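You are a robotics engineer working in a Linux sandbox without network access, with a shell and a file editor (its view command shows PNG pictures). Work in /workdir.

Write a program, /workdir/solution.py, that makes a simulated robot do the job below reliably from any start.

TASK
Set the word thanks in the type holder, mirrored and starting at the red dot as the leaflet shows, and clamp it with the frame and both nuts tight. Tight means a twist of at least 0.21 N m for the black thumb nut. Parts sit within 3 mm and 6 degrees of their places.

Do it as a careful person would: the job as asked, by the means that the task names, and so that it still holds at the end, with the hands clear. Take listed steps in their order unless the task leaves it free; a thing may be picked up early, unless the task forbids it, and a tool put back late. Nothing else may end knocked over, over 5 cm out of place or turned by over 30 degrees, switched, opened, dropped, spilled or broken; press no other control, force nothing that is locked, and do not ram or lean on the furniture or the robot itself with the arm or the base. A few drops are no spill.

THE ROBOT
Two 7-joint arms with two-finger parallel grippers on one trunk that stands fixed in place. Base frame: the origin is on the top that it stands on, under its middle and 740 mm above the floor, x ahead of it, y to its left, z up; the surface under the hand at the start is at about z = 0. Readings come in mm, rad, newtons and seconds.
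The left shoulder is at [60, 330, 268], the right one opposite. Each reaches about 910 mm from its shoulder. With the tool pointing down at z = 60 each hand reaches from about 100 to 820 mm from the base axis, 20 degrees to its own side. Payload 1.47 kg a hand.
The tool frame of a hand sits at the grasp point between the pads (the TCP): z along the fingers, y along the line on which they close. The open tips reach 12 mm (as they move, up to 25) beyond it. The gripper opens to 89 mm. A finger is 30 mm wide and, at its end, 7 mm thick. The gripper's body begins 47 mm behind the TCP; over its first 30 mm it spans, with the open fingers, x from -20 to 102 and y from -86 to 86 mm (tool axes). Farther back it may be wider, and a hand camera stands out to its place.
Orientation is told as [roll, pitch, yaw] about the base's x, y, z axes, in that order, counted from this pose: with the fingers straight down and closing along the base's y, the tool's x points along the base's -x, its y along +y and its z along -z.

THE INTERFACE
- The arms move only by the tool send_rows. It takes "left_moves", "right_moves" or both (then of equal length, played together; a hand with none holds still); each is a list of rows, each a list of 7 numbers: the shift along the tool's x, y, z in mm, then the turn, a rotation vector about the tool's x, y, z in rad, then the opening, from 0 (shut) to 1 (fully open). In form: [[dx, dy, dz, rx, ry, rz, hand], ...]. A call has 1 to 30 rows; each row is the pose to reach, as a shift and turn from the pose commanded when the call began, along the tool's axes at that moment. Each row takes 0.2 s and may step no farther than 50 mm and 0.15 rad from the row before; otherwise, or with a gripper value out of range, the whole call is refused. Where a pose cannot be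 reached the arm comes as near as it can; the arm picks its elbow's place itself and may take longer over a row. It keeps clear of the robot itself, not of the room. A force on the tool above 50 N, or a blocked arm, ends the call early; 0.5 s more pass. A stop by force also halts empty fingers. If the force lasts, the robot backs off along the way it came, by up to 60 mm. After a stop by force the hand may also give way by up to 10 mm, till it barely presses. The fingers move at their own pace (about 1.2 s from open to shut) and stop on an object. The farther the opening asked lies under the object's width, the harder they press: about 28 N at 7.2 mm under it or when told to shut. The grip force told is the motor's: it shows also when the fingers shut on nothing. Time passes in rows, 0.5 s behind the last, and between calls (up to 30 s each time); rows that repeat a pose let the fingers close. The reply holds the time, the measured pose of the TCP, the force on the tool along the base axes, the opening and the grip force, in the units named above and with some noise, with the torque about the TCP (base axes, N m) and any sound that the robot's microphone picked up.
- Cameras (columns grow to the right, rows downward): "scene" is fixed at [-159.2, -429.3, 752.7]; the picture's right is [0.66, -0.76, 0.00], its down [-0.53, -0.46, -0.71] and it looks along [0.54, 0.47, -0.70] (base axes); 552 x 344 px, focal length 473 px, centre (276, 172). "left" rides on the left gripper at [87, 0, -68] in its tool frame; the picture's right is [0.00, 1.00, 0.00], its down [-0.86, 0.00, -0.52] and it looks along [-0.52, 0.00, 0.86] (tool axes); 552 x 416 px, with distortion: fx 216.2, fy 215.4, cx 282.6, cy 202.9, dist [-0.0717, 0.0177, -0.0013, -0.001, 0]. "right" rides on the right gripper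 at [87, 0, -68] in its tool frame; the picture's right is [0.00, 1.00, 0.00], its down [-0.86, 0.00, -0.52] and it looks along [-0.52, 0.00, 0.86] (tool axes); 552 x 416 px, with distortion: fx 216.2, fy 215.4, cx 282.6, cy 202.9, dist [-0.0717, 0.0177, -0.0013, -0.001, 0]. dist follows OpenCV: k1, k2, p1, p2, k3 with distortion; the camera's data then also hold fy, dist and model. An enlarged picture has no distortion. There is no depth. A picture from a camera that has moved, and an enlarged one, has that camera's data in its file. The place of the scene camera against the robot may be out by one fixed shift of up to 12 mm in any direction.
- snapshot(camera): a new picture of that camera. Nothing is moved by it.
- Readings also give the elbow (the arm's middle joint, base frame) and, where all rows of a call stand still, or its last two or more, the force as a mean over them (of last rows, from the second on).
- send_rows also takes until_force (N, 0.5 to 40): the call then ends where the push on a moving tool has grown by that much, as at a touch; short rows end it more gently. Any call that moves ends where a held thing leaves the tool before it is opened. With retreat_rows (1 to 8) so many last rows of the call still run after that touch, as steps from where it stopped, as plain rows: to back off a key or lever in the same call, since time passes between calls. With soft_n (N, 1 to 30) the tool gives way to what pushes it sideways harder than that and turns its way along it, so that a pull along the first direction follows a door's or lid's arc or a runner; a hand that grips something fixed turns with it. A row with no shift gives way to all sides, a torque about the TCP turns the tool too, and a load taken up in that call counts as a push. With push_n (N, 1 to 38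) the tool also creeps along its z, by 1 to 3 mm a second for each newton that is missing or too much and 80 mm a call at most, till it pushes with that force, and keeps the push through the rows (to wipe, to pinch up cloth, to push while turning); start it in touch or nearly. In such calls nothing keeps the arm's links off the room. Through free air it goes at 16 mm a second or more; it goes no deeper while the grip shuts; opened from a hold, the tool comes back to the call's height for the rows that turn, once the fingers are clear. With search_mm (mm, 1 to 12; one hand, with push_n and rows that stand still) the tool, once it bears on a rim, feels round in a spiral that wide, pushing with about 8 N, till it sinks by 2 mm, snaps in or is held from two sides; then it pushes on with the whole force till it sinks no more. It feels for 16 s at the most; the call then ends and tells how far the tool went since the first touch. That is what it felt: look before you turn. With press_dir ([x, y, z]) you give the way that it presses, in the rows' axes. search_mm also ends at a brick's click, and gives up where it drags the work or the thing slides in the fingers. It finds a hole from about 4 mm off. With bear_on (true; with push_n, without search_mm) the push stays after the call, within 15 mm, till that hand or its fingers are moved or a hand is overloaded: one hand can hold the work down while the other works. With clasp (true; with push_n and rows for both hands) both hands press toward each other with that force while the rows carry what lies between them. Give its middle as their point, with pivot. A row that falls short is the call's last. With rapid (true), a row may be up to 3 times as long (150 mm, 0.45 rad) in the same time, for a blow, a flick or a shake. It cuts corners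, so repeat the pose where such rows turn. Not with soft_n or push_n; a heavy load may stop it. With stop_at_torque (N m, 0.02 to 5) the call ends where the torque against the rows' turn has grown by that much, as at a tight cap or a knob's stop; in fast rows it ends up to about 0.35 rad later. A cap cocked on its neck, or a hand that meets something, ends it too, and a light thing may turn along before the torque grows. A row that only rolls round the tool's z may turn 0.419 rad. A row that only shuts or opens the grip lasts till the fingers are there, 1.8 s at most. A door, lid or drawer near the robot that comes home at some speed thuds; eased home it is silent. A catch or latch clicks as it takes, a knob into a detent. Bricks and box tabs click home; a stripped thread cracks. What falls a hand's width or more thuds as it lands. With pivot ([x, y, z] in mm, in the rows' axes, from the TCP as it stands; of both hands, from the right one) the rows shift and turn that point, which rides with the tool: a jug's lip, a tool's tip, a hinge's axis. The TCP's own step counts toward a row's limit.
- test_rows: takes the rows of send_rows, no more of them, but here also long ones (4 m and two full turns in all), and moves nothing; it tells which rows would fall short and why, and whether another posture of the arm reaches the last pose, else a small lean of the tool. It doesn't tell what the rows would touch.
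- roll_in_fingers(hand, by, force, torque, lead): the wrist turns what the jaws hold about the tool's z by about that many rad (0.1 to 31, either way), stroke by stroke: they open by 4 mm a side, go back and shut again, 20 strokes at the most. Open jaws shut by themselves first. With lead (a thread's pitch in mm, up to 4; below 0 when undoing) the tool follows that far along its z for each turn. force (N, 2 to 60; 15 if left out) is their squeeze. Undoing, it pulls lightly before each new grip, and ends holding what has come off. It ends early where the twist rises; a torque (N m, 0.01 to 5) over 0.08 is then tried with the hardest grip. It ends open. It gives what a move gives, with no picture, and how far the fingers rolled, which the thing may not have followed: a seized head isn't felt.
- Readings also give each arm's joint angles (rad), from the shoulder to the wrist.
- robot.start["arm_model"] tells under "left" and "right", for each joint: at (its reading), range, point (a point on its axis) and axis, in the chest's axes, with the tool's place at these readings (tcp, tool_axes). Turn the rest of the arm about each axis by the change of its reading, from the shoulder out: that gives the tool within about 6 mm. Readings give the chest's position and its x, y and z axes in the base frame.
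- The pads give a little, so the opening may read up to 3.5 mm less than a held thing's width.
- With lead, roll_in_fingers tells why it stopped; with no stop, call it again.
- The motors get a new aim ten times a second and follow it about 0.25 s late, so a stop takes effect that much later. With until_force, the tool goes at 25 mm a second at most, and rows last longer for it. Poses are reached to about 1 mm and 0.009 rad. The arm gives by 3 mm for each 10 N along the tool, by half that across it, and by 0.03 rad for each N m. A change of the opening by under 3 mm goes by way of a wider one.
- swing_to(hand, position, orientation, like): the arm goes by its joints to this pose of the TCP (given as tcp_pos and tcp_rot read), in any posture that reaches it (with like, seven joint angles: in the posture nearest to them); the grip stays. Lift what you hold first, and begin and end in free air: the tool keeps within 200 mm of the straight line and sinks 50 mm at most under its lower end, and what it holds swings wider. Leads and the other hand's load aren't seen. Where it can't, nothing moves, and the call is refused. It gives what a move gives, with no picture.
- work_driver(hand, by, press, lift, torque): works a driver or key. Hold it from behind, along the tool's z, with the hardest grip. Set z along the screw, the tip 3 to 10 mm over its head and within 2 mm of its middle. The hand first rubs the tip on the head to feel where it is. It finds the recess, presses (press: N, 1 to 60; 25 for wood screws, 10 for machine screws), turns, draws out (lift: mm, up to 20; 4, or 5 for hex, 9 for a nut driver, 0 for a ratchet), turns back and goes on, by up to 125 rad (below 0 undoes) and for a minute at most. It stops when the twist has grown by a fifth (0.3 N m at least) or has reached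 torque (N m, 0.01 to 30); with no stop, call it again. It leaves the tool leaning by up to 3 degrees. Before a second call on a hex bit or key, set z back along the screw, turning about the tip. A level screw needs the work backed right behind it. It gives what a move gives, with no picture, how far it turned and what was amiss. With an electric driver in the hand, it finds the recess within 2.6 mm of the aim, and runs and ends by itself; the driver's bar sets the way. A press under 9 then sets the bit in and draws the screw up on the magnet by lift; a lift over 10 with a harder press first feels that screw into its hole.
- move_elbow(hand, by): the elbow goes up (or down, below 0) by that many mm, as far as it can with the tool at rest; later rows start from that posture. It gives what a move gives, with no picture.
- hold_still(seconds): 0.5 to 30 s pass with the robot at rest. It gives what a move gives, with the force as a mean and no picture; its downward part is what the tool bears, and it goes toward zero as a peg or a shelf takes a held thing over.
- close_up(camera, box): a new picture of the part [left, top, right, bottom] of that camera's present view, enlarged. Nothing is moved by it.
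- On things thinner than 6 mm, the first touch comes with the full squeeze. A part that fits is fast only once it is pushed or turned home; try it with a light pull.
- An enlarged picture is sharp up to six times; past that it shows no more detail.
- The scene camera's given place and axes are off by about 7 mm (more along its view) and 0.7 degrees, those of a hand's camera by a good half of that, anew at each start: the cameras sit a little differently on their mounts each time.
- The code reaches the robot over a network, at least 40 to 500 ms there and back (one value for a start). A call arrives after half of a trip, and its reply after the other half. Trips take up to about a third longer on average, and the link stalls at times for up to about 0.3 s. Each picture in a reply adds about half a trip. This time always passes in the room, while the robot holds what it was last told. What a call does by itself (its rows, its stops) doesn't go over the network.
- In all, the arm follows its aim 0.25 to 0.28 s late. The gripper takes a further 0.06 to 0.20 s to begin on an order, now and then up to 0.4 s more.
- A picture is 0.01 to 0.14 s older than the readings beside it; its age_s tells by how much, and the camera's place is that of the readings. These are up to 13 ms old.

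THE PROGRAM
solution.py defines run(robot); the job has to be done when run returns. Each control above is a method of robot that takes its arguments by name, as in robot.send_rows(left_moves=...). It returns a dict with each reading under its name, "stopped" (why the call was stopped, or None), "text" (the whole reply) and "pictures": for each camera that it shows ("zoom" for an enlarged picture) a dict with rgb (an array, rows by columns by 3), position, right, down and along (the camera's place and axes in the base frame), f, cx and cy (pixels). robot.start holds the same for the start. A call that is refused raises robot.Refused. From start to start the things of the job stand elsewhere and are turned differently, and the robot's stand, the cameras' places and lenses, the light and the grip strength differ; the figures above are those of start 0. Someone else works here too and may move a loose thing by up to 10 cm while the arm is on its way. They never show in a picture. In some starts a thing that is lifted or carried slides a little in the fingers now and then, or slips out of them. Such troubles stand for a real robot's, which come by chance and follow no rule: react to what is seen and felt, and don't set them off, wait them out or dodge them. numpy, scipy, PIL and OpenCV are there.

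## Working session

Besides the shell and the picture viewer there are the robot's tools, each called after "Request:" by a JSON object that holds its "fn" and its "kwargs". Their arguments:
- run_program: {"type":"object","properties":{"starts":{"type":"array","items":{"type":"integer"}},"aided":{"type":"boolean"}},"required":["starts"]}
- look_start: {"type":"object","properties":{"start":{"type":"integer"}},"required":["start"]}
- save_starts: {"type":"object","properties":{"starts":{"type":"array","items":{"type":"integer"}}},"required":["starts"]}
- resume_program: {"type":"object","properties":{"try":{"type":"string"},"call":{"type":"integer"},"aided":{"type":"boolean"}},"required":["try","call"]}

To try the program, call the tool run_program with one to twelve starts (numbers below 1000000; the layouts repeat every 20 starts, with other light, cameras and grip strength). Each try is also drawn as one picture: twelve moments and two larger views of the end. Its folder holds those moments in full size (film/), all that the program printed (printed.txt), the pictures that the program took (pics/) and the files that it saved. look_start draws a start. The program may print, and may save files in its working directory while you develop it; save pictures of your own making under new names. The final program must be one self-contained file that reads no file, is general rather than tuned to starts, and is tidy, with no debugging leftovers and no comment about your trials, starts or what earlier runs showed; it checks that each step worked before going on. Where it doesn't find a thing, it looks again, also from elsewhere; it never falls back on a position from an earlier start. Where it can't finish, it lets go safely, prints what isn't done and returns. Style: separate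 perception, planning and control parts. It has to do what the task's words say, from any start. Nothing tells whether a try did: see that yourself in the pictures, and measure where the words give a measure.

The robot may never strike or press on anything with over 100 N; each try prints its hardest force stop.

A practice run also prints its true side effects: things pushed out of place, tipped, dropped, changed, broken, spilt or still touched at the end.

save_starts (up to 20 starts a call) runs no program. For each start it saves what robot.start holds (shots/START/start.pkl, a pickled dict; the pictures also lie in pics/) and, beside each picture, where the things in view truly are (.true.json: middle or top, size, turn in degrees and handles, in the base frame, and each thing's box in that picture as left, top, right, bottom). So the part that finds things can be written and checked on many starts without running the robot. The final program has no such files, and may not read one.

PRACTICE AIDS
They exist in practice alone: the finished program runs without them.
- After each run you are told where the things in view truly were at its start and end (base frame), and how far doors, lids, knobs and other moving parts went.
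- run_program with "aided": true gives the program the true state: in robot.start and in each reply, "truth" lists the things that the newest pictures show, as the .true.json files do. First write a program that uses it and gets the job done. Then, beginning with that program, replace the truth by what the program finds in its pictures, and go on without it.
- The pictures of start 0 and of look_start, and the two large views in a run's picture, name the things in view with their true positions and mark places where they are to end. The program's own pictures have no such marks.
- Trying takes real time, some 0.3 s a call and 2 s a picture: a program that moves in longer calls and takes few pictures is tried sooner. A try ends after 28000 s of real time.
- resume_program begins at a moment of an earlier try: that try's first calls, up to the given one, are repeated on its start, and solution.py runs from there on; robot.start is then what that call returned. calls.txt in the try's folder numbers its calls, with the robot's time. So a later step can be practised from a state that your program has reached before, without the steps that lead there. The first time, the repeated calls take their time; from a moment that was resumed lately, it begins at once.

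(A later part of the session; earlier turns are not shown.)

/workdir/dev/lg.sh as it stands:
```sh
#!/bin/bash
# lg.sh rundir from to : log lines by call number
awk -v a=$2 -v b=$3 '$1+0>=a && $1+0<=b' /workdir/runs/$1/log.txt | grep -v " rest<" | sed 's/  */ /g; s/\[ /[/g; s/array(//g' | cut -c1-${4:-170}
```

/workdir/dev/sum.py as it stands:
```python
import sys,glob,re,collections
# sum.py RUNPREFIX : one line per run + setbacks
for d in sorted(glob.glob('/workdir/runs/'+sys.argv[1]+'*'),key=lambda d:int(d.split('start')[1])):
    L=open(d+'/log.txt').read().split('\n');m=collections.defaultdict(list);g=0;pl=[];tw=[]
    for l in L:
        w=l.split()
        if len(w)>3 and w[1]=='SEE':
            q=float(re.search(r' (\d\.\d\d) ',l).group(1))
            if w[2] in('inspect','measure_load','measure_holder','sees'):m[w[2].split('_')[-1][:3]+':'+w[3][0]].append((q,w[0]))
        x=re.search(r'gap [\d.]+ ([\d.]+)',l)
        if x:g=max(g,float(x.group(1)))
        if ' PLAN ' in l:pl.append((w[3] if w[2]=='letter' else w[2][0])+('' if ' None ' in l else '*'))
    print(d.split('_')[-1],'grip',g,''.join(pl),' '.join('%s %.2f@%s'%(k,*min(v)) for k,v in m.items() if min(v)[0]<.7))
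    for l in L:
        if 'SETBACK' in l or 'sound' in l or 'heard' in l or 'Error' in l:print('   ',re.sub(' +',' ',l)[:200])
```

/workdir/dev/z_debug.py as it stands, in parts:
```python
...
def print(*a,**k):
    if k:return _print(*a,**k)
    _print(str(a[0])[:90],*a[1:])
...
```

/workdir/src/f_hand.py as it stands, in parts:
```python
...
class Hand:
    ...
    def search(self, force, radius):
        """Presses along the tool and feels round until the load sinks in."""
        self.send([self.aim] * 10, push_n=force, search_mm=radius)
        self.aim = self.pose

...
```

Request:
{"fn": "run_program", "kwargs": {"starts": [23,25,26,27,30,32,33,34,35,36,38,39], "aided": true}}

```text
start 23: the program ran to its end; ended at 1209 s after 618 calls; force stops 0; side effects: none; picture: runs/021_start23/film.png
truly, at the start (base frame, mm): type holder middle [230.0, -10.0, 30.0], turned -90.0 degrees; letter t type middle [281.0, 154.0, 25.0], turned -48.0 degrees; letter h type middle [254.0, -197.0, 25.0], turned -131.0 degrees; letter a type middle [136.0, 112.0, 25.0], turned -57.0 degrees; letter n type middle [206.0, -339.0, 11.0], turned -76.0 degrees; letter k type middle [287.0, 261.0, 25.0], turned 37.0 degrees; letter s type middle [193.0, 227.0, 25.0], turned -22.0 degrees; blue clamp frame middle [355.0, -10.0, 21.0], turned -90.0 degrees; black thumb nut middle [300.0, -195.0, 15.0], turned 90.0 degrees; black thumb nut middle [280.0, -387.0, 7.0], turned -124.0 degrees; leaflet middle [538.0, -53.0, 133.0], turned -89.0 degrees; type project board middle [270.0, -10.0, 9.0], turned -90.0 degrees
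truly, at the end (base frame, mm): type holder middle [230.0, -10.0, 30.0], turned -90.0 degrees; letter t type middle [230.0, -63.0, 37.0], turned -90.0 degrees; letter h type middle [230.0, -42.0, 37.0], turned 90.0 degrees; letter a type middle [230.0, -19.0, 37.0], turned -90.0 degrees; letter n type middle [230.0, 3.0, 37.0], turned -90.0 degrees; letter k type middle [230.0, 23.0, 37.0], turned -90.0 degrees; letter s type middle [230.0, 41.0, 37.0], turned 90.0 degrees; blue clamp frame middle [231.0, -11.0, 34.0], turned -90.0 degrees; black thumb nut middle [230.0, -110.0, 44.0], turned 114.0 degrees; black thumb nut middle [248.0, -366.0, 7.0], turned 25.0 degrees
Setback: no free way for the left hand.
Setback: no free way for the right hand.
Setback: no free way for the right hand.
Setback: the right hand's move ended early (stopped (right hand): the held thing left the 
Setback: no hand can take the nut where it is.
Setback: no hand can take the nut where it is.
Setback: no hand can take the nut where it is.
Setback: no hand can take the nut where it is.
Not done: the nut is not in its place; a nut is not tight.

start 25: the program ran to its end; ended at 465 s after 357 calls; force stops 0; side effects: none; picture: runs/021_start25/film.png
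truly, at the start (base frame, mm): type holder middle [209.0, -113.0, 28.0], turned -120.0 degrees; letter t type middle [385.0, 96.0, 25.0], turned 144.0 degrees; letter h type middle [339.0, -250.0, 25.0], turned -156.0 degrees; letter a type middle [294.0, 117.0, 25.0], turned -36.0 degrees; letter n type middle [251.0, -304.0, 25.0], turned 60.0 degrees; letter k type middle [360.0, 158.0, 25.0], turned 47.0 degrees; letter s type middle [414.0, 246.0, 17.0], turned -91.0 degrees; blue clamp frame middle [455.0, -110.0, 21.0], turned -90.0 degrees; black thumb nut middle [390.0, -255.0, 15.0], turned 106.0 degrees; black thumb nut middle [365.0, -347.0, 15.0], turned 81.0 degrees; type project board middle [370.0, -110.0, 9.0], turned -90.0 degrees; leaflet middle [635.0, -125.0, 133.0], turned -91.0 degrees
truly, at the end (base frame, mm): type holder middle [209.0, -113.0, 28.0], turned -120.0 degrees; letter t type middle [181.0, -158.0, 34.0], turned -120.0 degrees; letter h type middle [192.0, -140.0, 34.0], turned 60.0 degrees; letter a type middle [204.0, -121.0, 35.0], turned -120.0 degrees; letter n type middle [215.0, -102.0, 36.0], turned 60.0 degrees; letter k type middle [225.0, -84.0, 37.0], turned -120.0 degrees; letter s type middle [234.0, -69.0, 38.0], turned -120.0 degrees; blue clamp frame middle [159.0, -86.0, 7.0], turned -119.0 degrees; black thumb nut middle [390.0, -255.0, 15.0], turned 106.0 degrees; black thumb nut middle [365.0, -347.0, 15.0], turned 81.0 degrees
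Setback: the left hand's move ended early (stopped (left hand): the held thing left the to
Setback: the left hand's move ended early (stopped (left hand): the held thing left the to
Setback: the left hand's move ended early (stopped (left hand): the held thing left the to
Setback: the left hand's move ended early (stopped (left hand): the held thing left the to
Setback: no hand can take the frame where it is.
Setback: no hand can take the frame where it is.
Setback: no hand can take the frame where it is.
Not done: the frame is not in its place; the nut is not in its place; the nut is not in it

start 26: the program ran to its end; ended at 1069 s after 622 calls; force stops 0; side effects: none; picture: runs/021_start26/film.png
truly, at the start (base frame, mm): type holder middle [244.0, 63.0, 30.0], turned 105.0 degrees; letter t type middle [345.0, 127.0, 25.0], turned -102.0 degrees; letter h type middle [144.0, -124.0, 12.0], turned -9.0 degrees; letter a type middle [189.0, 241.0, 25.0], turned 134.0 degrees; letter n type middle [273.0, -252.0, 25.0], turned 76.0 degrees; letter k type middle [375.0, 299.0, 25.0], turned 38.0 degrees; letter s type middle [308.0, 311.0, 25.0], turned -174.0 degrees; blue clamp frame middle [405.0, 40.0, 21.0], turned -90.0 degrees; black thumb nut middle [350.0, -58.0, 15.0], turned 90.0 degrees; black thumb nut middle [338.0, -179.0, 15.0], turned 148.0 degrees; leaflet middle [585.0, 40.0, 133.0], turned -90.0 degrees; type project board middle [320.0, 40.0, 9.0], turned -90.0 degrees
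truly, at the end (base frame, mm): type holder middle [244.0, 63.0, 30.0], turned 105.0 degrees; letter t type middle [230.0, 114.0, 37.0], turned 105.0 degrees; letter h type middle [236.0, 94.0, 37.0], turned 105.0 degrees; letter a type middle [242.0, 72.0, 37.0], turned 105.0 degrees; letter n type middle [247.0, 50.0, 37.0], turned 105.0 degrees; letter k type middle [252.0, 31.0, 37.0], turned 105.0 degrees; letter s type middle [257.0, 13.0, 37.0], turned 105.0 degrees; blue clamp frame middle [244.0, 64.0, 34.0], turned -75.0 degrees; black thumb nut middle [270.0, -33.0, 44.0], turned 69.0 degrees; black thumb nut middle [218.0, 160.0, 44.0], turned -171.0 degrees
Setback: the right hand's move ended early (stopped (right hand): the arm was blocked; the
Setback: no free way for the right hand.
The word is set and clamped.

start 27: the program ran to its end; ended at 386 s after 273 calls; force stops 0; side effects: type s is still touched; picture: runs/021_start27/film.png
truly, at the start (base frame, mm): type holder middle [327.0, -30.0, 30.0], turned -91.0 degrees; letter t type middle [370.0, 173.0, 25.0], turned 94.0 degrees; letter h type middle [267.0, -185.0, 25.0], turned -13.0 degrees; letter a type middle [250.0, 57.0, 25.0], turned -79.0 degrees; letter n type middle [231.0, -245.0, 25.0], turned 54.0 degrees; letter k type middle [373.0, 248.0, 25.0], turned -179.0 degrees; letter s type middle [195.0, 249.0, 8.0], turned -44.0 degrees; blue clamp frame middle [452.0, -32.0, 21.0], turned -91.0 degrees; black thumb nut middle [389.0, -111.0, 15.0], turned -175.0 degrees; black thumb nut middle [367.0, -273.0, 15.0], turned -14.0 degrees; type project board middle [367.0, -31.0, 9.0], turned -91.0 degrees; leaflet middle [635.0, -10.0, 133.0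], turned -90.0 degrees
truly, at the end (base frame, mm): type holder middle [327.0, -31.0, 30.0], turned -91.0 degrees; letter t type middle [326.0, -83.0, 37.0], turned -91.0 degrees; letter h type middle [326.0, -62.0, 37.0], turned 89.0 degrees; letter a type middle [326.0, -39.0, 37.0], turned -91.0 degrees; letter n type middle [327.0, -17.0, 37.0], turned -91.0 degrees; letter k type middle [327.0, 3.0, 37.0], turned -91.0 degrees; letter s type middle [195.0, 249.0, 31.0], turned -79.0 degrees; blue clamp frame middle [452.0, -32.0, 21.0], turned -91.0 degrees; black thumb nut middle [389.0, -111.0, 15.0], turned -175.0 degrees; black thumb nut middle [367.0, -273.0, 15.0], turned -14.0 degrees; type project board middle [367.0, -31.0, 9.0], turned -91.0 degrees
Setback: the right hand's move ended early (out of reach).
Setback: the right hand's move ended early (out of reach).
Setback: the right hand's move ended early (out of reach).
Setback: the right hand's move ended early (out of reach).
Not done: the letter S is not in its place; the frame is not in its place; the nut is not

start 30: the program ran to its end; ended at 1026 s after 565 calls; force stops 0; side effects: none; picture: runs/021_start30/film.png
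truly, at the start (base frame, mm): type holder middle [280.0, 90.0, 30.0], turned -90.0 degrees; letter t type middle [316.0, 335.0, 25.0], turned -166.0 degrees; letter h type middle [205.0, -86.0, 25.0], turned 92.0 degrees; letter a type middle [248.0, 315.0, 25.0], turned 98.0 degrees; letter n type middle [248.0, -178.0, 25.0], turned -4.0 degrees; letter k type middle [386.0, 443.0, 17.0], turned -111.0 degrees; letter s type middle [212.0, 372.0, 25.0], turned -32.0 degrees; blue clamp frame middle [405.0, 90.0, 21.0], turned -90.0 degrees; black thumb nut middle [350.0, -35.0, 15.0], turned -70.0 degrees; black thumb nut middle [373.0, -195.0, 15.0], turned 10.0 degrees; leaflet middle [584.0, 17.0, 133.0], turned -88.0 degrees; type project board middle [320.0, 90.0, 9.0], turned -90.0 degrees
truly, at the end (base frame, mm): type holder middle [280.0, 86.0, 30.0], turned -91.0 degrees; letter t type middle [279.0, 33.0, 37.0], turned -91.0 degrees; letter h type middle [279.0, 54.0, 37.0], turned -91.0 degrees; letter a type middle [280.0, 78.0, 37.0], turned -91.0 degrees; letter n type middle [280.0, 99.0, 37.0], turned -91.0 degrees; letter k type middle [280.0, 120.0, 37.0], turned -91.0 degrees; letter s type middle [281.0, 138.0, 37.0], turned -91.0 degrees; blue clamp frame middle [280.0, 85.0, 34.0], turned -91.0 degrees; black thumb nut middle [279.0, -14.0, 44.0], turned -65.0 degrees; black thumb nut middle [281.0, 186.0, 44.0], turned -4.0 degrees
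The word is set and clamped.

start 32: the program ran to its end; ended at 232 s after 170 calls; force stops 0; side effects: none; picture: runs/021_start32/film.png
truly, at the start (base frame, mm): type holder middle [215.0, 25.0, 28.0], turned -96.0 degrees; letter t type middle [372.0, 137.0, 25.0], turned -109.0 degrees; letter h type middle [331.0, -177.0, 25.0], turned -77.0 degrees; letter a type middle [261.0, 208.0, 25.0], turned -103.0 degrees; letter n type middle [218.0, -243.0, 22.0], turned 116.0 degrees; letter k type middle [395.0, 350.0, 17.0], turned 155.0 degrees; letter s type middle [275.0, 322.0, 17.0], turned -103.0 degrees; blue clamp frame middle [458.0, -17.0, 21.0], turned -89.0 degrees; black thumb nut middle [439.0, -190.0, 15.0], turned 14.0 degrees; black thumb nut middle [378.0, -278.0, 15.0], turned 105.0 degrees; type project board middle [373.0, -18.0, 9.0], turned -89.0 degrees; leaflet middle [635.0, -10.0, 133.0], turned -90.0 degrees
truly, at the end (base frame, mm): type holder middle [215.0, 25.0, 28.0], turned -96.0 degrees; letter t type middle [207.0, -28.0, 34.0], turned -96.0 degrees; letter h type middle [211.0, -6.0, 35.0], turned 84.0 degrees; letter a type middle [171.0, 69.0, 17.0], turned -98.0 degrees; letter n type middle [218.0, -243.0, 22.0], turned 116.0 degrees; letter k type middle [395.0, 350.0, 17.0], turned 155.0 degrees; letter s type middle [275.0, 322.0, 17.0], turned -103.0 degrees; blue clamp frame middle [458.0, -17.0, 21.0], turned -89.0 degrees; black thumb nut middle [439.0, -190.0, 15.0], turned 14.0 degrees; black thumb nut middle [378.0, -278.0, 15.0], turned 105.0 degrees
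Setback: the right hand's move ended early (stopped in row 1 (right hand): the held thing 
Setback: no hand can take the letter A where it is.
Setback: no hand can take the letter A where it is.
Setback: no hand can take the letter A where it is.
Not done: the letter A is not in its place; the letter N is not in its place; the letter K

start 33: the program ran to its end; ended at 703 s after 457 calls; force stops 0; side effects: none; picture: runs/021_start33/film.png
truly, at the start (base frame, mm): type holder middle [239.0, 105.0, 30.0], turned 139.0 degrees; letter t type middle [381.0, 262.0, 25.0], turned -58.0 degrees; letter h type middle [202.0, -61.0, 25.0], turned 76.0 degrees; letter a type middle [317.0, 294.0, 25.0], turned 51.0 degrees; letter n type middle [303.0, -143.0, 25.0], turned -159.0 degrees; letter k type middle [388.0, 339.0, 25.0], turned 12.0 degrees; blue clamp frame middle [405.0, 90.0, 21.0], turned -90.0 degrees; black thumb nut middle [380.0, -103.0, 15.0], turned 66.0 degrees; black thumb nut middle [381.0, -182.0, 15.0], turned 8.0 degrees; leaflet middle [588.0, 69.0, 133.0], turned -91.0 degrees; type project board middle [320.0, 90.0, 9.0], turned -90.0 degrees
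truly, at the end (base frame, mm): type holder middle [237.0, 104.0, 30.0], turned 140.0 degrees; letter t type middle [196.0, 138.0, 37.0], turned 140.0 degrees; letter h type middle [213.0, 125.0, 37.0], turned -40.0 degrees; letter a type middle [230.0, 110.0, 37.0], turned 140.0 degrees; letter n type middle [247.0, 96.0, 37.0], turned -40.0 degrees; letter k type middle [262.0, 83.0, 37.0], turned 140.0 degrees; letter s type middle [276.0, 71.0, 37.0], turned 140.0 degrees; blue clamp frame middle [237.0, 106.0, 35.0], turned -40.0 degrees; black thumb nut middle [160.0, 169.0, 50.0], turned 150.0 degrees; black thumb nut middle [381.0, -182.0, 15.0], turned 7.0 degrees
Setback: the nut does not sit in its place.
Setback: no free way for the right hand.
Setback: no free way for the right hand.
Setback: no free way for the right hand.
Setback: no free way for the right hand.
Not done: the nut is not in its place; a nut is not tight; a nut is not tight.

start 34: the program ran to its end; ended at 261 s after 171 calls; force stops 0; side effects: none; picture: runs/021_start34/film.png
truly, at the start (base frame, mm): type holder middle [220.0, -108.0, 29.0], turned -57.0 degrees; letter t type middle [395.0, 107.0, 25.0], turned 83.0 degrees; letter h type middle [272.0, -259.0, 25.0], turned 6.0 degrees; letter a type middle [187.0, 132.0, 11.0], turned 163.0 degrees; letter n type middle [277.0, -310.0, 25.0], turned 171.0 degrees; letter k type middle [424.0, 145.0, 25.0], turned -94.0 degrees; letter s type middle [201.0, 195.0, 8.0], turned -34.0 degrees; blue clamp frame middle [455.0, -110.0, 21.0], turned -90.0 degrees; black thumb nut middle [383.0, -216.0, 15.0], turned -133.0 degrees; black thumb nut middle [358.0, -280.0, 15.0], turned 50.0 degrees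; leaflet middle [629.0, -47.0, 133.0], turned -89.0 degrees; type project board middle [370.0, -110.0, 9.0], turned -90.0 degrees
truly, at the end (base frame, mm): type holder middle [220.0, -108.0, 29.0], turned -57.0 degrees; letter t type middle [248.0, -152.0, 39.0], turned -57.0 degrees; letter h type middle [161.0, -190.0, 15.0], turned -74.0 degrees; letter a type middle [187.0, 132.0, 11.0], turned 163.0 degrees; letter n type middle [277.0, -310.0, 25.0], turned 171.0 degrees; letter k type middle [424.0, 145.0, 25.0], turned -94.0 degrees; letter s type middle [201.0, 195.0, 8.0], turned -34.0 degrees; blue clamp frame middle [455.0, -110.0, 21.0], turned -90.0 degrees; black thumb nut middle [383.0, -216.0, 15.0], turned -133.0 degrees; black thumb nut middle [358.0, -280.0, 15.0], turned 50.0 degrees
Setback: the left hand's move ended early (stopped in row 1 (left hand): the held thing le
Setback: no hand can take the letter H where it is.
Setback: no hand can take the letter H where it is.
Setback: no hand can take the letter H where it is.
Not done: the letter H is not in its place; the letter A is not in its place; the letter N

start 35: the program ran to its end; ended at 1214 s after 680 calls; force stops 1, the hardest at 50 N; side effects: none; picture: runs/021_start35/film.png
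truly, at the start (base frame, mm): type holder middle [280.0, 40.0, 30.0], turned -90.0 degrees; letter t type middle [341.0, 167.0, 25.0], turned 50.0 degrees; letter h type middle [320.0, -125.0, 25.0], turned 30.0 degrees; letter a type middle [218.0, 233.0, 25.0], turned 28.0 degrees; letter n type middle [324.0, -335.0, 17.0], turned -125.0 degrees; letter k type middle [377.0, 290.0, 25.0], turned -63.0 degrees; letter s type middle [195.0, 306.0, 25.0], turned 92.0 degrees; blue clamp frame middle [405.0, 40.0, 21.0], turned -90.0 degrees; black thumb nut middle [378.0, -165.0, 15.0], turned 163.0 degrees; black thumb nut middle [373.0, -270.0, 11.0], turned 50.0 degrees; leaflet middle [584.0, 78.0, 133.0], turned -89.0 degrees; type project board middle [320.0, 40.0, 9.0], turned -90.0 degrees
truly, at the end (base frame, mm): type holder middle [279.0, 40.0, 30.0], turned -90.0 degrees; letter t type middle [279.0, -13.0, 37.0], turned -90.0 degrees; letter h type middle [278.0, 8.0, 37.0], turned 90.0 degrees; letter a type middle [279.0, 31.0, 37.0], turned -90.0 degrees; letter n type middle [279.0, 53.0, 37.0], turned -90.0 degrees; letter k type middle [279.0, 73.0, 37.0], turned -90.0 degrees; letter s type middle [279.0, 92.0, 37.0], turned -90.0 degrees; blue clamp frame middle [278.0, 39.0, 34.0], turned -90.0 degrees; black thumb nut middle [278.0, -60.0, 44.0], turned 174.0 degrees; black thumb nut middle [280.0, 140.0, 44.0], turned -7.0 degrees
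Setback: no free way for the right hand.
Setback: no free way for the right hand.
Setback: the letter A is no longer where it was.
Setback: the right hand's move ended early (stopped in row 5 (right hand): the force on th
The word is set and clamped.

start 36: the program ran to its end; ended at 456 s after 292 calls; force stops 0; side effects: none; picture: runs/021_start36/film.png
truly, at the start (base frame, mm): type holder middle [306.0, -122.0, 30.0], turned -57.0 degrees; letter t type middle [400.0, 43.0, 25.0], turned 119.0 degrees; letter h type middle [295.0, -275.0, 25.0], turned 140.0 degrees; letter a type middle [267.0, 26.0, 25.0], turned 63.0 degrees; letter n type middle [239.0, -361.0, 25.0], turned 24.0 degrees; letter k type middle [376.0, 139.0, 25.0], turned 167.0 degrees; letter s type middle [338.0, 124.0, 25.0], turned 16.0 degrees; blue clamp frame middle [455.0, -110.0, 21.0], turned -90.0 degrees; black thumb nut middle [430.0, -267.0, 15.0], turned -139.0 degrees; black thumb nut middle [428.0, -420.0, 11.0], turned 32.0 degrees; leaflet middle [635.0, -110.0, 133.0], turned -90.0 degrees; type project board middle [370.0, -110.0, 9.0], turned -90.0 degrees
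truly, at the end (base frame, mm): type holder middle [306.0, -122.0, 30.0], turned -57.0 degrees; letter t type middle [335.0, -166.0, 37.0], turned -57.0 degrees; letter h type middle [323.0, -149.0, 37.0], turned 123.0 degrees; letter a type middle [311.0, -129.0, 37.0], turned -57.0 degrees; letter n type middle [299.0, -111.0, 37.0], turned 123.0 degrees; letter k type middle [287.0, -94.0, 37.0], turned -57.0 degrees; letter s type middle [314.0, -33.0, 23.0], turned -60.0 degrees; blue clamp frame middle [455.0, -110.0, 21.0], turned -90.0 degrees; black thumb nut middle [430.0, -267.0, 15.0], turned -139.0 degrees; black thumb nut middle [428.0, -420.0, 11.0], turned 32.0 degrees
Setback: the left hand's move ended early (stopped in row 1 (left hand): the held thing le
Setback: no hand can take the letter S where it is.
Setback: no hand can take the letter S where it is.
Setback: no hand can take the letter S where it is.
Not done: the letter S is not in its place; the frame is not in its place; the nut is not

start 38: the program ran to its end; ended at 539 s after 272 calls; force stops 0; side effects: none; picture: runs/021_start38/film.png
truly, at the start (base frame, mm): type holder middle [220.0, -23.0, 30.0], turned 87.0 degrees; letter t type middle [290.0, 184.0, 25.0], turned -172.0 degrees; letter h type middle [177.0, -216.0, 25.0], turned 45.0 degrees; letter a type middle [183.0, 211.0, 25.0], turned -169.0 degrees; letter n type middle [227.0, -340.0, 17.0], turned 164.0 degrees; letter k type middle [288.0, 283.0, 25.0], turned 83.0 degrees; letter s type middle [97.0, 234.0, 8.0], turned -162.0 degrees; blue clamp frame middle [355.0, -10.0, 21.0], turned -90.0 degrees; black thumb nut middle [297.0, -154.0, 15.0], turned 147.0 degrees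; black thumb nut middle [313.0, -244.0, 15.0], turned 108.0 degrees; leaflet middle [538.0, -62.0, 133.0], turned -89.0 degrees; type project board middle [270.0, -10.0, 9.0], turned -90.0 degrees
truly, at the end (base frame, mm): type holder middle [220.0, -23.0, 30.0], turned 87.0 degrees; letter t type middle [222.0, 30.0, 37.0], turned 87.0 degrees; letter h type middle [221.0, 9.0, 37.0], turned 87.0 degrees; letter a type middle [183.0, 212.0, 25.0], turned -169.0 degrees; letter n type middle [227.0, -340.0, 17.0], turned 164.0 degrees; letter k type middle [288.0, 283.0, 25.0], turned 83.0 degrees; letter s type middle [97.0, 234.0, 8.0], turned -162.0 degrees; blue clamp frame middle [355.0, -10.0, 21.0], turned -90.0 degrees; black thumb nut middle [297.0, -154.0, 15.0], turned 147.0 degrees; black thumb nut middle [313.0, -244.0, 15.0], turned 108.0 degrees
Setback: no free way for the left hand.
Setback: no free way for the left hand.
Setback: no free way for the right hand.
Setback: no free way for the right hand.
Setback: the left hand's move ended early (stopped in row 1 (left hand): the held thing le
Setback: no free way for the right hand.
Not done: the letter A is not in its place; the letter N is not in its place; the letter K

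start 39: the program ran to its end; ended at 161 s after 92 calls; force stops 0; side effects: type h is still touched; picture: runs/021_start39/film.png
truly, at the start (base frame, mm): type holder middle [182.0, 84.0, 30.0], turned 50.0 degrees; letter t type middle [324.0, 294.0, 25.0], turned 125.0 degrees; letter h type middle [106.0, -69.0, 21.0], turned 117.0 degrees; letter a type middle [137.0, 229.0, 25.0], turned -58.0 degrees; letter n type middle [116.0, -154.0, 23.0], turned -100.0 degrees; letter k type middle [272.0, 363.0, 25.0], turned 102.0 degrees; letter s type middle [172.0, 349.0, 25.0], turned -171.0 degrees; blue clamp frame middle [355.0, 90.0, 21.0], turned -90.0 degrees; black thumb nut middle [265.0, -104.0, 15.0], turned 86.0 degrees; black thumb nut middle [241.0, -201.0, 15.0], turned 167.0 degrees; leaflet middle [542.0, 100.0, 133.0], turned -90.0 degrees; type project board middle [270.0, 90.0, 9.0], turned -90.0 degrees
truly, at the end (base frame, mm): type holder middle [182.0, 84.0, 30.0], turned 50.0 degrees; letter t type middle [216.0, 124.0, 37.0], turned 50.0 degrees; letter h type middle [162.0, -39.0, 97.0], turned 116.0 degrees; letter a type middle [137.0, 229.0, 25.0], turned -58.0 degrees; letter n type middle [116.0, -154.0, 23.0], turned -100.0 degrees; letter k type middle [272.0, 363.0, 25.0], turned 102.0 degrees; letter s type middle [172.0, 349.0, 25.0], turned -171.0 degrees; blue clamp frame middle [355.0, 90.0, 21.0], turned -90.0 degrees; black thumb nut middle [265.0, -104.0, 15.0], turned 86.0 degrees; black thumb nut middle [241.0, -201.0, 15.0], turned 167.0 degrees; type project board middle [270.0, 90.0, 9.0], turned -90.0 degrees; leaflet middle [542.0, 100.0, 133.0], turned -90.0 degrees
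Setback: no free way for the right hand.
Setback: no free way for the right hand.
Setback: no free way for the right hand.
Setback: no free way for the right hand.
Not done: the letter H is not in its place; the letter A is not in its place; the letter N
```

```bash
cd /workdir; python3 dev/sum.py 021 | cut -c1-150 | grep -v "no hand can"; for r in 32 34 36; do n=$(grep -m1 "left the tool" runs/021_start$r/log.txt | awk '{print $1}'); echo "== $r"; dev/lg.sh 021_start$r $((n-7)) $((n+2)) 160 | grep -v SETBACK; done
```

```text
start23 grip 25.6 THAN*N*N*NKSSS*Sfn*n*nn*n*n* ins:l 0.61@175 see:l 0.53@178 loa:l 0.62@358
    142 SETBACK refused swing_to left [ 206.8 -337.5 98. ] it found no way there; nothing moved
    142 SETBACK no free way for the left hand
    169 SETBACK refused swing_to right [ 146.3 -377.7 116.5] it found no way there; nothing moved
    277 SETBACK refused swing_to right [201.7 224.2 118.8] it found no way there; nothing moved
    277 SETBACK no free way for the right hand
    298 SETBACK refused swing_to right [183.2 231.9 118.6] it found no way there; nothing moved
    298 SETBACK no free way for the right hand
    413 723 travel<set_down r [ 277.9 -431. 199.9] F [ 0.7 -0.1 0.4] Tz -0.01 gap 15.4 0.0 [-0. 2.8 0. ] heard: thud
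    414 SETBACK the right hand's move ended early (stopped (right hand): the held thing left the tool; the commanded pose is now the measured one)
start25 grip 28.7 THHANKSSf loa:l 0.60@182
    83 SETBACK the left hand's move ended early (stopped (left hand): the held thing left the tool; the commanded pose is now the measured one)
    235 SETBACK the left hand's move ended early (stopped (left hand): the held thing left the tool; the commanded pose is now the measured one)
    238 SETBACK the left hand's move ended early (stopped (left hand): the held thing left the tool; the commanded pose is now the measured one)
    307 SETBACK the left hand's move ended early (stopped (left hand): the held thing left the tool; the commanded pose is now the measured one)
start26 grip 28.7 TH*H*HAA*ANKSfnn ins:l 0.59@131 loa:l 0.50@124 hol:h 0.63@385
    118 SETBACK the right hand's move ended early (stopped (right hand): the arm was blocked; the commanded pose is now the measured one)
    183 SETBACK refused swing_to right [193.2 235.5 118.5] it found no way there; nothing moved
    183 SETBACK no free way for the right hand
start27 grip 28.9 T*THANK*KS*T* ins:l 0.00@250 loa:l 0.58@178
    253 SETBACK refused swing_to right [205. 236.9 110. ] it found no way there; nothing moved
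    263 SETBACK the right hand's move ended early (out of reach)
    266 SETBACK the right hand's move ended early (out of reach)
    268 SETBACK the right hand's move ended early (out of reach)
    270 SETBACK the right hand's move ended early (out of reach)
    272 SETBACK the right hand's move ended early (out of reach)
start30 grip 21.7 THANK*KS*Sfnn loa:l 0.62@155
start32 grip 28.5 THA loa:l 0.66@56 hol:h 0.67@158
    113 SETBACK the right hand's move ended early (stopped in row 1 (right hand): the held thing left the tool; the commanded pose is now the measured
start33 grip 28.6 THANK*KS*Sfn see:l 0.66@194 loa:l 0.58@205 hol:h 0.66@372
    382 SETBACK the nut does not sit in its place
    400 SETBACK refused swing_to right [159.6 167.5 138.5] it found no way there; nothing moved
    400 SETBACK no free way for the right hand
    417 SETBACK refused swing_to right [158.1 169.9 138.7] it found no way there; nothing moved
    417 SETBACK no free way for the right hand
    432 SETBACK refused swing_to right [161.4 171.4 138.3] it found no way there; nothing moved
    432 SETBACK no free way for the right hand
    449 SETBACK refused swing_to right [162.4 169.4 138.3] it found no way there; nothing moved
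    449 SETBACK no free way for the right hand
start34 grip 21.6 TH 
    93 SETBACK the left hand's move ended early (stopped in row 1 (left hand): the held thing left the tool; the commanded pose is now the measured on
start35 grip 21.7 THAAA*ANKS*Sfnnn*n see:l 0.00@162 loa:l 0.66@261 hol:h 0.68@324
    109 SETBACK refused swing_to right [209.6 229.4 118.5] it found no way there; nothing moved
    109 SETBACK no free way for the right hand
    132 SETBACK refused swing_to right [210.9 230.9 118.6] it found no way there; nothing moved
    132 SETBACK no free way for the right hand
    162 SETBACK the letter A is no longer where it was
    543 SETBACK the right hand's move ended early (stopped in row 5 (right hand): the force on the tool passed its limit at 50 N (the readings are fro
start36 grip 28.7 THANKSS* see:l 0.65@212 hol:h 0.44@230
    219 SETBACK the left hand's move ended early (stopped in row 1 (left hand): the held thing left the tool; the commanded pose is now the measured o
    230 SETBACK the holder is no longer where it was
start38 grip 28.8 THH*H*HAAA*A hol:h 0.66@81
    70 SETBACK refused swing_to left [ 181.2 -211.4 118.8] it found no way there; nothing moved
    70 SETBACK no free way for the left hand
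    95 SETBACK refused swing_to left [ 177.3 -216.7 110. ] it found no way there; nothing moved
    95 SETBACK no free way for the left hand
    174 SETBACK refused swing_to right [190.2 212.9 118.2] it found no way there; nothing moved
    174 SETBACK no free way for the right hand
    199 SETBACK refused swing_to right [190.5 211.8 118.4] it found no way there; nothing moved
    199 SETBACK no free way for the right hand
    236 SETBACK the left hand's move ended early (stopped in row 1 (left hand): the held thing left the tool; the commanded pose is now the measured o
    263 SETBACK refused swing_to right [190.4 213.2 118.3] it found no way there; nothing moved
    263 SETBACK no free way for the right hand
start39 grip 28.4 TH* 
    80 SETBACK no free way for the right hand
    83 SETBACK refused swing_to right [358. -98.1 110. ] it found no way there; nothing moved
    83 SETBACK refused swing_to right [358. -98.1 88.3] it found no way there; nothing moved
    83 SETBACK no free way for the right hand
    84 SETBACK refused swing_to right [358. -98.1 110. ] it found no way there; nothing moved
    84 SETBACK refused swing_to right [358. -98.1 88.3] it found no way there; nothing moved
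    84 SETBACK no free way for the right hand
    84 SETBACK refused swing_to right [358. -98.1 110. ] it found no way there; nothing moved
    84 SETBACK refused swing_to right [358. -98.1 88.3] it found no way there; nothing moved
    84 SETBACK no free way for the right hand
    84 SETBACK refused swing_to right [358. -98.1 110. ] it found no way there; nothing moved
    84 SETBACK refused swing_to right [358. -98.1 88.3] it found no way there; nothing moved
    84 SETBACK no free way for the right hand
== 32
106 SEE sees letter A 0.96 moved [0.2 0.1 0.3]
107 139 feel<reach_in r [262.9 216.3 48.5] F [-0.5 -0.4 0.1] Tz 0.0 gap 33.6 0.1 
109 141 set_gap<pick r [262.8 216.1 48.2] F [0.2 -0.5 0.3] Tz -0.03 gap 21.8 27.9 
110 143 move<pick r [261.3 214.9 77.2] F [-0.1 0.1 -2. ] Tz 0.01 gap 21.8 27.8 
111 145 move<travel r [263.6 216.5 110.3] F [0.7 0.4 -1.5] Tz 0.02 gap 21.8 28.0 
112 TRUTH letter a type [171. 69. 17.] yaw -98.0 tilt 180
112 147 travel<hover r [204.3 27.9 109.9] F [-0.5 0.6 0. ] Tz -0.03 gap 8.5 0.1 [0. 2.6 -0.1] 
113 147 move<travel r [204.4 28.4 110.1] F [0.5 -0.2 -0.1] Tz 0.0 gap 8.5 0.0 stopped in row 1 (right hand): the held thing left the tool
== 34
86 SEE sees letter H 0.96 moved [0.5 -0. 0.6]
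87 126 feel<reach_in l [263.3 -260.3 48.6] F [-0.3 0.7 -0.1] Tz 0.0 gap 34.4 0.0 
89 129 set_gap<pick l [263.4 -260.2 48.6] F [0. 0.3 0. ] Tz 0.0 gap 21.9 21.0 
90 130 move<pick l [263.3 -260.2 78.4] F [-0.2 0.4 -2.4] Tz -0.02 gap 21.9 21.0 
91 133 move<travel l [263. -260.3 110. ] F [-0.2 -0.5 -1.1] Tz 0.0 gap 21.9 20.5 
92 TRUTH letter h type [161. -190. 15.] yaw -74.0 tilt 103
92 134 travel<hover l [224.1 -124.8 109.9] F [-0.5 0.2 0.1] Tz 0.03 gap 9.0 0.2 [0. 2.2 0.4] 
93 135 move<travel l [224. -124.8 109.9] F [0.8 0.6 0.7] Tz 0.01 gap 9.0 0.0 stopped in row 1 (left hand): the held thing left the tool
== 36
212 SEE sees letter S 0.65 moved [-0.1 0.4 0.7]
213 336 feel<reach_in l [327.9 121. 49.2] F [0.2 -1. 0.5] Tz 0.02 gap 34.2 0.1 
215 338 set_gap<pick l [327.9 121.1 49.4] F [-0.5 1.3 0.1] Tz 0.03 gap 21.9 28.3 
216 340 move<pick l [327.1 121.2 78.7] F [0.2 -0.2 -0.1] Tz 0.0 gap 21.9 28.2 
217 342 move<travel l [327.3 120.9 110. ] F [-0.3 1.5 -0.6] Tz 0.03 gap 21.9 27.7 
218 TRUTH letter s type [314. -33. 23.] yaw -60.0 tilt 103
218 344 travel<hover l [269.1 -66.6 110.1] F [-0.7 1. 1.3] Tz 0.02 gap 10.6 0.0 [0.1 2.3 0.1] 
219 345 move<travel l [269.3 -66.2 110.2] F [0.5 0.8 0.6] Tz -0.01 gap 10.6 0.1 stopped in row 1 (left hand): the held thing left the tool
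```

```bash
cd /workdir; dev/lg.sh 021_start25 79 84 150| grep -v SETBACK; echo; dev/lg.sh 021_start25 230 240 150| grep -v SETBACK; echo; dev/lg.sh 021_start25 302 308 150| grep -v SETBACK; echo; dev/lg.sh 021_start38 230 237 150| grep -v SETBACK; echo;  dev/lg.sh 021_start23 408 415 150| grep -v SETBACK; grep -h "SEE measure_load" runs/021_*/log.txt | awk '{$1=$1};1' | python3 -c "
import sys,re
for l in sys.stdin:
    m=re.search(r'load (\w+ ?\w?) ([\d.]+) \[([^\]]*)\] tilt ([\d.]+)',l)
    v=list(map(float,m.group(3).split()))
    if float(m.group(4))>1.5 or (m.group(1).startswith('letter') and not 39<v[2]<41.6):print(l.split()[0],m.group(1),m.group(2),v,m.group(4))
"
```

```text
80 99 set_gap<pick l [345.5 -247.2 49. ] F [-0.3 -0.2 0. ] Tz -0.01 gap 22.2 28.6 head pan, tilt: [-0.059, 1.114]
81 101 move<pick l [345. -246.8 78. ] F [-0.9 -0.4 -1.7] Tz 0.0 gap 22.2 27.9 head pan, tilt: [-0.059, 1.114]
82 TRUTH letter h type [347. -244. 25.] yaw -142.0 tilt 2
82 103 move<travel l [346.7 -247.4 110.3] F [-0.3 -0.1 0.1] Tz 0.0 gap 22.1 0.2 head pan, tilt: [-0.059, 1.114]
83 104 travel<hover l [314.7 -235.9 115.2] F [-1.9 -0.6 1. ] Tz 0.0 gap 10.4 0.0 [-0. 1.5 1.7] head pan, tilt: [-0.059, 1.114] | stopped (left hand): 

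230 292 feel<reach_in l [412.5 257.7 41. ] F [0.1 -0.3 -0.4] Tz -0.01 gap 33.3 0.0 head pan, tilt: [-0.059, 1.114]
232 294 set_gap<pick l [412.8 257.7 41.4] F [-0.6 0.2 0.5] Tz 0.0 gap 22.0 27.7 head pan, tilt: [-0.059, 1.114]
233 295 move<pick l [412.7 257.8 71.4] F [-0.5 0.3 -1.5] Tz -0.03 gap 22.0 28.0 head pan, tilt: [-0.059, 1.114]
234 298 move<travel l [411.6 258. 109.7] F [-0.2 -0.1 -1.5] Tz -0.08 gap 22.0 28.1 head pan, tilt: [-0.059, 1.114]
235 TRUTH letter s type [356. 57. 25.] yaw -109.0 tilt 0
235 300 travel<hover l [235.7 -56.6 110.4] F [0.3 -0.4 0.2] Tz 0.02 gap 10.2 0.1 [0.2 2.4 -0.8] head pan, tilt: [-0.059, 1.114] | stopped (left hand):
238 305 travel<survey l [235.7 -56.4 110.3] F [-0.3 1.7 -0.8] Tz -0.03 gap 10.2 0.0 [0.2 2.4 -0.8] head pan, tilt: [-0.059, 1.114] | stopped (left han
240 314 travel<survey l [290.2 199.9 300.1] F [-0.6 -0.7 -0.6] Tz 0.02 gap 10.2 0.2 [-0. 2.4 1.9] head pan, tilt: [-0.059, 1.114]

302 388 move<trim l [455.1 -110.1 42.2] F [-1.1 0.4 0.1] Tz -0.02 gap 54.4 0.1 head pan, tilt: [-0.059, 1.114]
304 392 set_gap<pick l [455.3 -110.3 42.4] F [0.7 -0.4 1.3] Tz -0.04 gap 44.0 27.7 head pan, tilt: [-0.059, 1.114]
305 393 move<pick l [456.5 -110.5 71.6] F [0.2 0.5 -0.7] Tz 0.04 gap 44.0 28.0 head pan, tilt: [-0.059, 1.114]
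306 395 move<travel l [456. -111.7 108.5] F [-0.4 0.3 -1.4] Tz -0.01 gap 44.0 27.5 head pan, tilt: [-0.059, 1.114]
307 TRUTH blue clamp frame [159. -86. 7.] yaw -119.0 tilt 177
307 397 travel<hover l [202.6 -114. 109.9] F [0. -0.4 -1.1] Tz -0.01 gap 32.3 0.0 [0. 2.2 2.4] head pan, tilt: [-0.059, 1.114] | stopped (left hand): 

231 SEE sees letter A 0.83 moved [-0. 0.2 0.5]
232 452 feel<reach_in l [189. 212.8 51.5] F [0.2 0.4 0.3] Tz -0.01 gap 32.4 0.1 
234 455 set_gap<pick l [188.7 212.9 51.4] F [0. -0.8 0.4] Tz -0.01 gap 22.1 27.8 
235 457 move<pick l [189.2 212.5 82. ] F [0.2 0.1 0.4] Tz -0.02 gap 10.2 0.0 
236 459 move<travel l [188.9 212.5 82. ] F [-0.4 0.4 0.1] Tz 0.0 gap 10.2 0.1 stopped in row 1 (left hand): the held thing left the tool

408 713 feel<reach_in r [279.5 -383.9 31.3] F [0.3 0.5 -0.2] Tz 0.03 gap 37.1 0.0 
410 715 set_gap<pick r [279.5 -384.4 31.6] F [0.3 -0.3 0.6] Tz 0.02 gap 26.7 24.9 
411 717 move<pick r [279.1 -384.5 61.5] F [0.6 0. 0.1] Tz -0.01 gap 26.7 24.6 
412 722 move<travel r [279.9 -384.6 110.1] F [-0.6 0.2 -0.4] Tz -0.02 gap 26.7 25.6 
413 TRUTH black thumb nut [249. -366. 7.] yaw 25.0 tilt 180
413 723 travel<set_down r [277.9 -431. 199.9] F [0.7 -0.1 0.4] Tz -0.01 gap 15.4 0.0 [-0. 2.8 0. ] heard: thud
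414 724 travel<set_down r [278.1 -431. 199.7] F [-1. -0.8 -0.3] Tz -0.01 gap 15.4 0.0 [-0. 2.8 0. ] stopped (right hand): the held thing left the tool
188 letter N 0.97 [4.5, 0.1, 22.6, -79.5, -0.0, 161.5] 52.4
213 letter N 0.96 [-26.9, 0.1, 38.8, 90.1, -0.0, -155.8] 60.1
335 letter S 0.91 [26.7, -0.0, 35.1, 0.0, 37.7, -0.0] 37.7
123 letter H 0.80 [6.2, 0.1, 44.3, -2.9, 0.0, 180.0] 1.9
279 letter S 0.82 [-9.3, 0.1, 46.3, -3.4, -0.0, -180.0] 2.2
89 letter H 0.81 [-6.6, -0.1, 16.9, 127.3, -0.0, -127.2] 90.0
124 letter H 0.50 [23.7, -8.5, 40.2, 0.0, 56.8, -0.0] 56.8
220 letter A 0.92 [16.3, -0.1, 41.2, 0.0, 29.8, -0.0] 29.8
58 letter T 0.91 [8.7, 0.0, 42.1, 0.0, 31.3, -0.0] 31.3
210 letter K 0.65 [0.3, 0.1, 31.6, 0.5, -0.5, -90.0] 0.6
186 letter K 0.86 [6.8, 0.1, 42.2, 23.7, -0.0, 178.4] 15.1
238 letter S 0.90 [26.4, 0.0, 35.9, -0.0, 54.6, 0.0] 54.6
56 letter T 0.66 [9.4, -0.1, 41.7, -0.7, 0.0, 180.0] 0.5
229 letter K 0.84 [-8.6, -0.0, 38.9, -0.0, -0.3, 0.0] 0.3
268 letter S 0.88 [26.2, 0.2, 35.1, -59.1, -0.1, -170.0] 38.4
67 letter T 0.87 [9.8, -0.0, 41.7, 0.5, 0.0, 180.0] 0.3
295 letter S 0.82 [17.0, -0.1, 28.9, 33.2, 33.2, 85.5] 42.5
539 nut 0.73 [14.5, 0.0, 29.2, -57.7, -0.1, -170.5] 37.4
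57 letter T 0.77 [-9.1, 0.2, 44.8, 0.0, 2.5, -0.0] 2.5
139 letter H 0.94 [15.9, 0.0, 42.7, 46.1, -0.1, 174.0] 29.7
56 letter T 0.91 [9.1, -0.1, 41.6, 0.5, 0.0, 180.0] 0.3
```

```bash
cd /workdir; dev/lg.sh 021_start27 226 273 420 | grep -v "move<trim" | head -48; grep PLAN runs/021_start27/log.txt | head -3
```

```text
227 314 set_gap<pick l [466.5 153.8 48.6] F [1. 0.3 0.1] Tz -0.04 gap 22.4 27.7 
228 316 move<pick l [466.2 153.5 78.4] F [-0.1 -0.1 -1.5] Tz 0.01 gap 22.4 28.2 
229 318 move<travel l [466.3 153.3 110.6] F [-0.2 0. -1.3] Tz 0.0 gap 22.4 28.3 
230 320 travel<hover l [326.8 17.3 110.6] F [-0.7 0.3 -1.3] Tz 0.04 gap 22.4 28.0 [0.2 2.4 -0.7] 
231 321 move<travel l [327. 17.2 105.8] F [-0.1 0.3 -1.1] Tz -0.03 gap 22.4 28.4 
233 SEE measure_load letter K 0.64 [9. 0.1 40.8 1. -0. -180. ] tilt 0.6 cpu 0.1 ('err', [0. , -0.1, -0.3]))
234 SEE measure_holder holder 0.78 [0. -0.1 -0.1 0. -0. -0. ] tilt 0.0 cpu 0.2 ('err', [-0.6, 0. , 0.8]))
235 324 move<seat_letter l [327.7 17.5 99.2] F [-0.2 0.3 -2.4] Tz 0.0 gap 22.4 28.1 
236 326 feel<seat_letter l [327. 17.6 71. ] F [-0.7 0.3 -1.4] Tz -0.05 gap 22.4 28.3 
237 327 feel<seat_letter l [326.6 13.8 71. ] F [-0.2 -0.3 -1. ] Tz -0.02 gap 22.4 28.0 
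239 330 feel<seat_letter l [327.1 14. 60.6] F [1.1 -0.3 1.1] Tz 0.02 gap 22.4 28.2 
241 333 feel<seat_letter l [326.8 13.5 60.6] F [0. 1.6 0.5] Tz 0.06 gap 22.4 27.9 
242 334 move<seat_letter l [326.8 13.1 60.7] F [0.6 0.8 0.3] Tz 0.03 gap 22.4 28.4 
243 TRUTH letter k type [327. 3. 37.] yaw -91.0 tilt 0
243 335 set_gap<release l [326.8 13.1 60.7] F [0. -0.2 0.1] Tz 0.02 gap 34.5 0.2 
244 337 move<release l [326.6 14.3 130.8] F [-0.3 -0.3 -0.3] Tz 0.0 gap 34.5 0.2 
246 SEE sees_seated letter K 0.88 [-33.5 -0.2 12. -0. 0. -0.2] tilt 0.0 cpu 0.0 ('err', [-0.3, 0.6, -0.2]))
246 PLAN letter S [373. 192.5 62.6] left cost 0.77 w 32.0 weak 0.49 tooltilt 42 ([457.9, 132.4, 16.2]), 90) cpu 3.4
247 343 set_gap<fetch l [326.6 14.2 130.5] F [0.1 0.4 0.2] Tz -0.01 gap 42.3 0.0 
248 345 travel<fetch l [316.8 152.1 133.3] F [0.4 1.2 -0.2] Tz 0.04 gap 42.3 0.1 [0. 2.7 -1.7] 
250 SEE inspect letter S 0.00 [389.1 194.1 7.8 0. 0. 0. ] tilt 0.0 cpu 0.3
250 PLAN letter T [194. 248.5 9.8] right cost 1.56 w 32.0 weak 0.56 tooltilt 3 ([442.4, -225.1, 17. ]), 90) cpu 6.5
251 358 travel<park l [216.9 517.8 220.4] F [-0.6 0.2 0. ] Tz 0.02 gap 42.3 0.0 [-0. 2.7 0.5] 
252 359 set_gap<fetch r [233.5 -502.9 219.8] F [-0.6 0. 0.9] Tz 0.01 gap 42.5 0.0 
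253 363 travel<fetch r [300.3 -329.6 200.1] F [-0.1 0.2 -0.1] Tz 0.02 gap 42.5 0.0 [0. 2.8 1.6] 
253 SETBACK refused swing_to right [205. 236.9 110. ] it found no way there; nothing moved
254 366 travel<fetch r [204.5 237.4 104.2] F [-0.4 0.6 0.4] Tz -0.03 gap 42.5 0.1 [0. 1.7 2.1] 
256 SEE inspect letter S 0.92 [206.9 237.1 8.1 -100.1 40.1 102.7] tilt 88.5 cpu 0.4 ('err', [-0.4, -0.2, 0.6]))
257 370 move<reach_in r [203.1 240.2 62. ] F [0.5 -0.3 -0.7] Tz -0.02 gap 42.5 0.1 
259 SEE sees letter S 0.92 moved [-0.2 0.4 -0.9]
260 374 feel<reach_in r [203. 240.7 33.4] F [0.5 -0.1 0.1] Tz 0.02 gap 42.5 0.1 
262 376 set_gap<pick r [203.3 240.7 33.2] F [0.4 0.9 -0.1] Tz -0.03 gap 31.9 27.5 
263 378 move<pick r [203. 240.7 55.5] F [0.7 -0.2 -0.9] Tz 0.04 gap 31.9 27.8 right hand out of reach, approached as far as the arm can: row 3 (row 3: the arm would meet the other arm; short by 8.0 mm and 0.0 rad)
263 SETBACK the right hand's move ended early (out of reach)
266 381 move<let_go r [203.1 240.5 56.2] F [0.6 -0.5 -1.6] Tz 0.01 gap 31.9 27.6 right hand out of reach, approached as far as the arm can: row 1 (row 1: the arm would meet the other arm; short by 8.0 mm and 0.0 rad)
266 SETBACK the right hand's move ended early (out of reach)
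268 383 move<let_go r [203.1 240.5 56.2] F [-0.2 -0.8 -1.7] Tz 0.01 gap 31.9 27.8 right hand out of reach, approached as far as the arm can: row 1 (row 1: the arm would meet the other arm; short by 7.0 mm and 0.0 rad)
268 SETBACK the right hand's move ended early (out of reach)
270 385 move<let_go r [203.1 240.5 56.2] F [0.6 0.4 -0.9] Tz 0.0 gap 31.9 27.8 right hand out of reach, approached as far as the arm can: row 1 (row 1: the arm would meet the other arm; short by 7.0 mm and 0.0 rad)
270 SETBACK the right hand's move ended early (out of reach)
272 386 move<let_go r [203.1 240.4 56.2] F [-0.2 0.4 -0.8] Tz 0.02 gap 31.9 28.0 right hand out of reach, approached as far as the arm can: row 1 (row 1: the arm would meet the other arm; short by 8.0 mm and 0.0 rad)
272 SETBACK the right hand's move ended early (out of reach)
40 PLAN letter T [368.4 173.3  24.5] left cost 0.91 w 22.0 weak 0.52 tooltilt 30 (array([278.1, 171.4,   8. ]), 0) cpu 9.4
65 PLAN letter T [277.  172.6  24.7] right cost 0.59 w 22.0 weak 0.00 tooltilt 0 None cpu 0.4
100 PLAN letter H [ 266.6 -184.9   25. ] right cost 0.88 w 22.0 weak 0.00 tooltilt 0 None cpu 1.0
```

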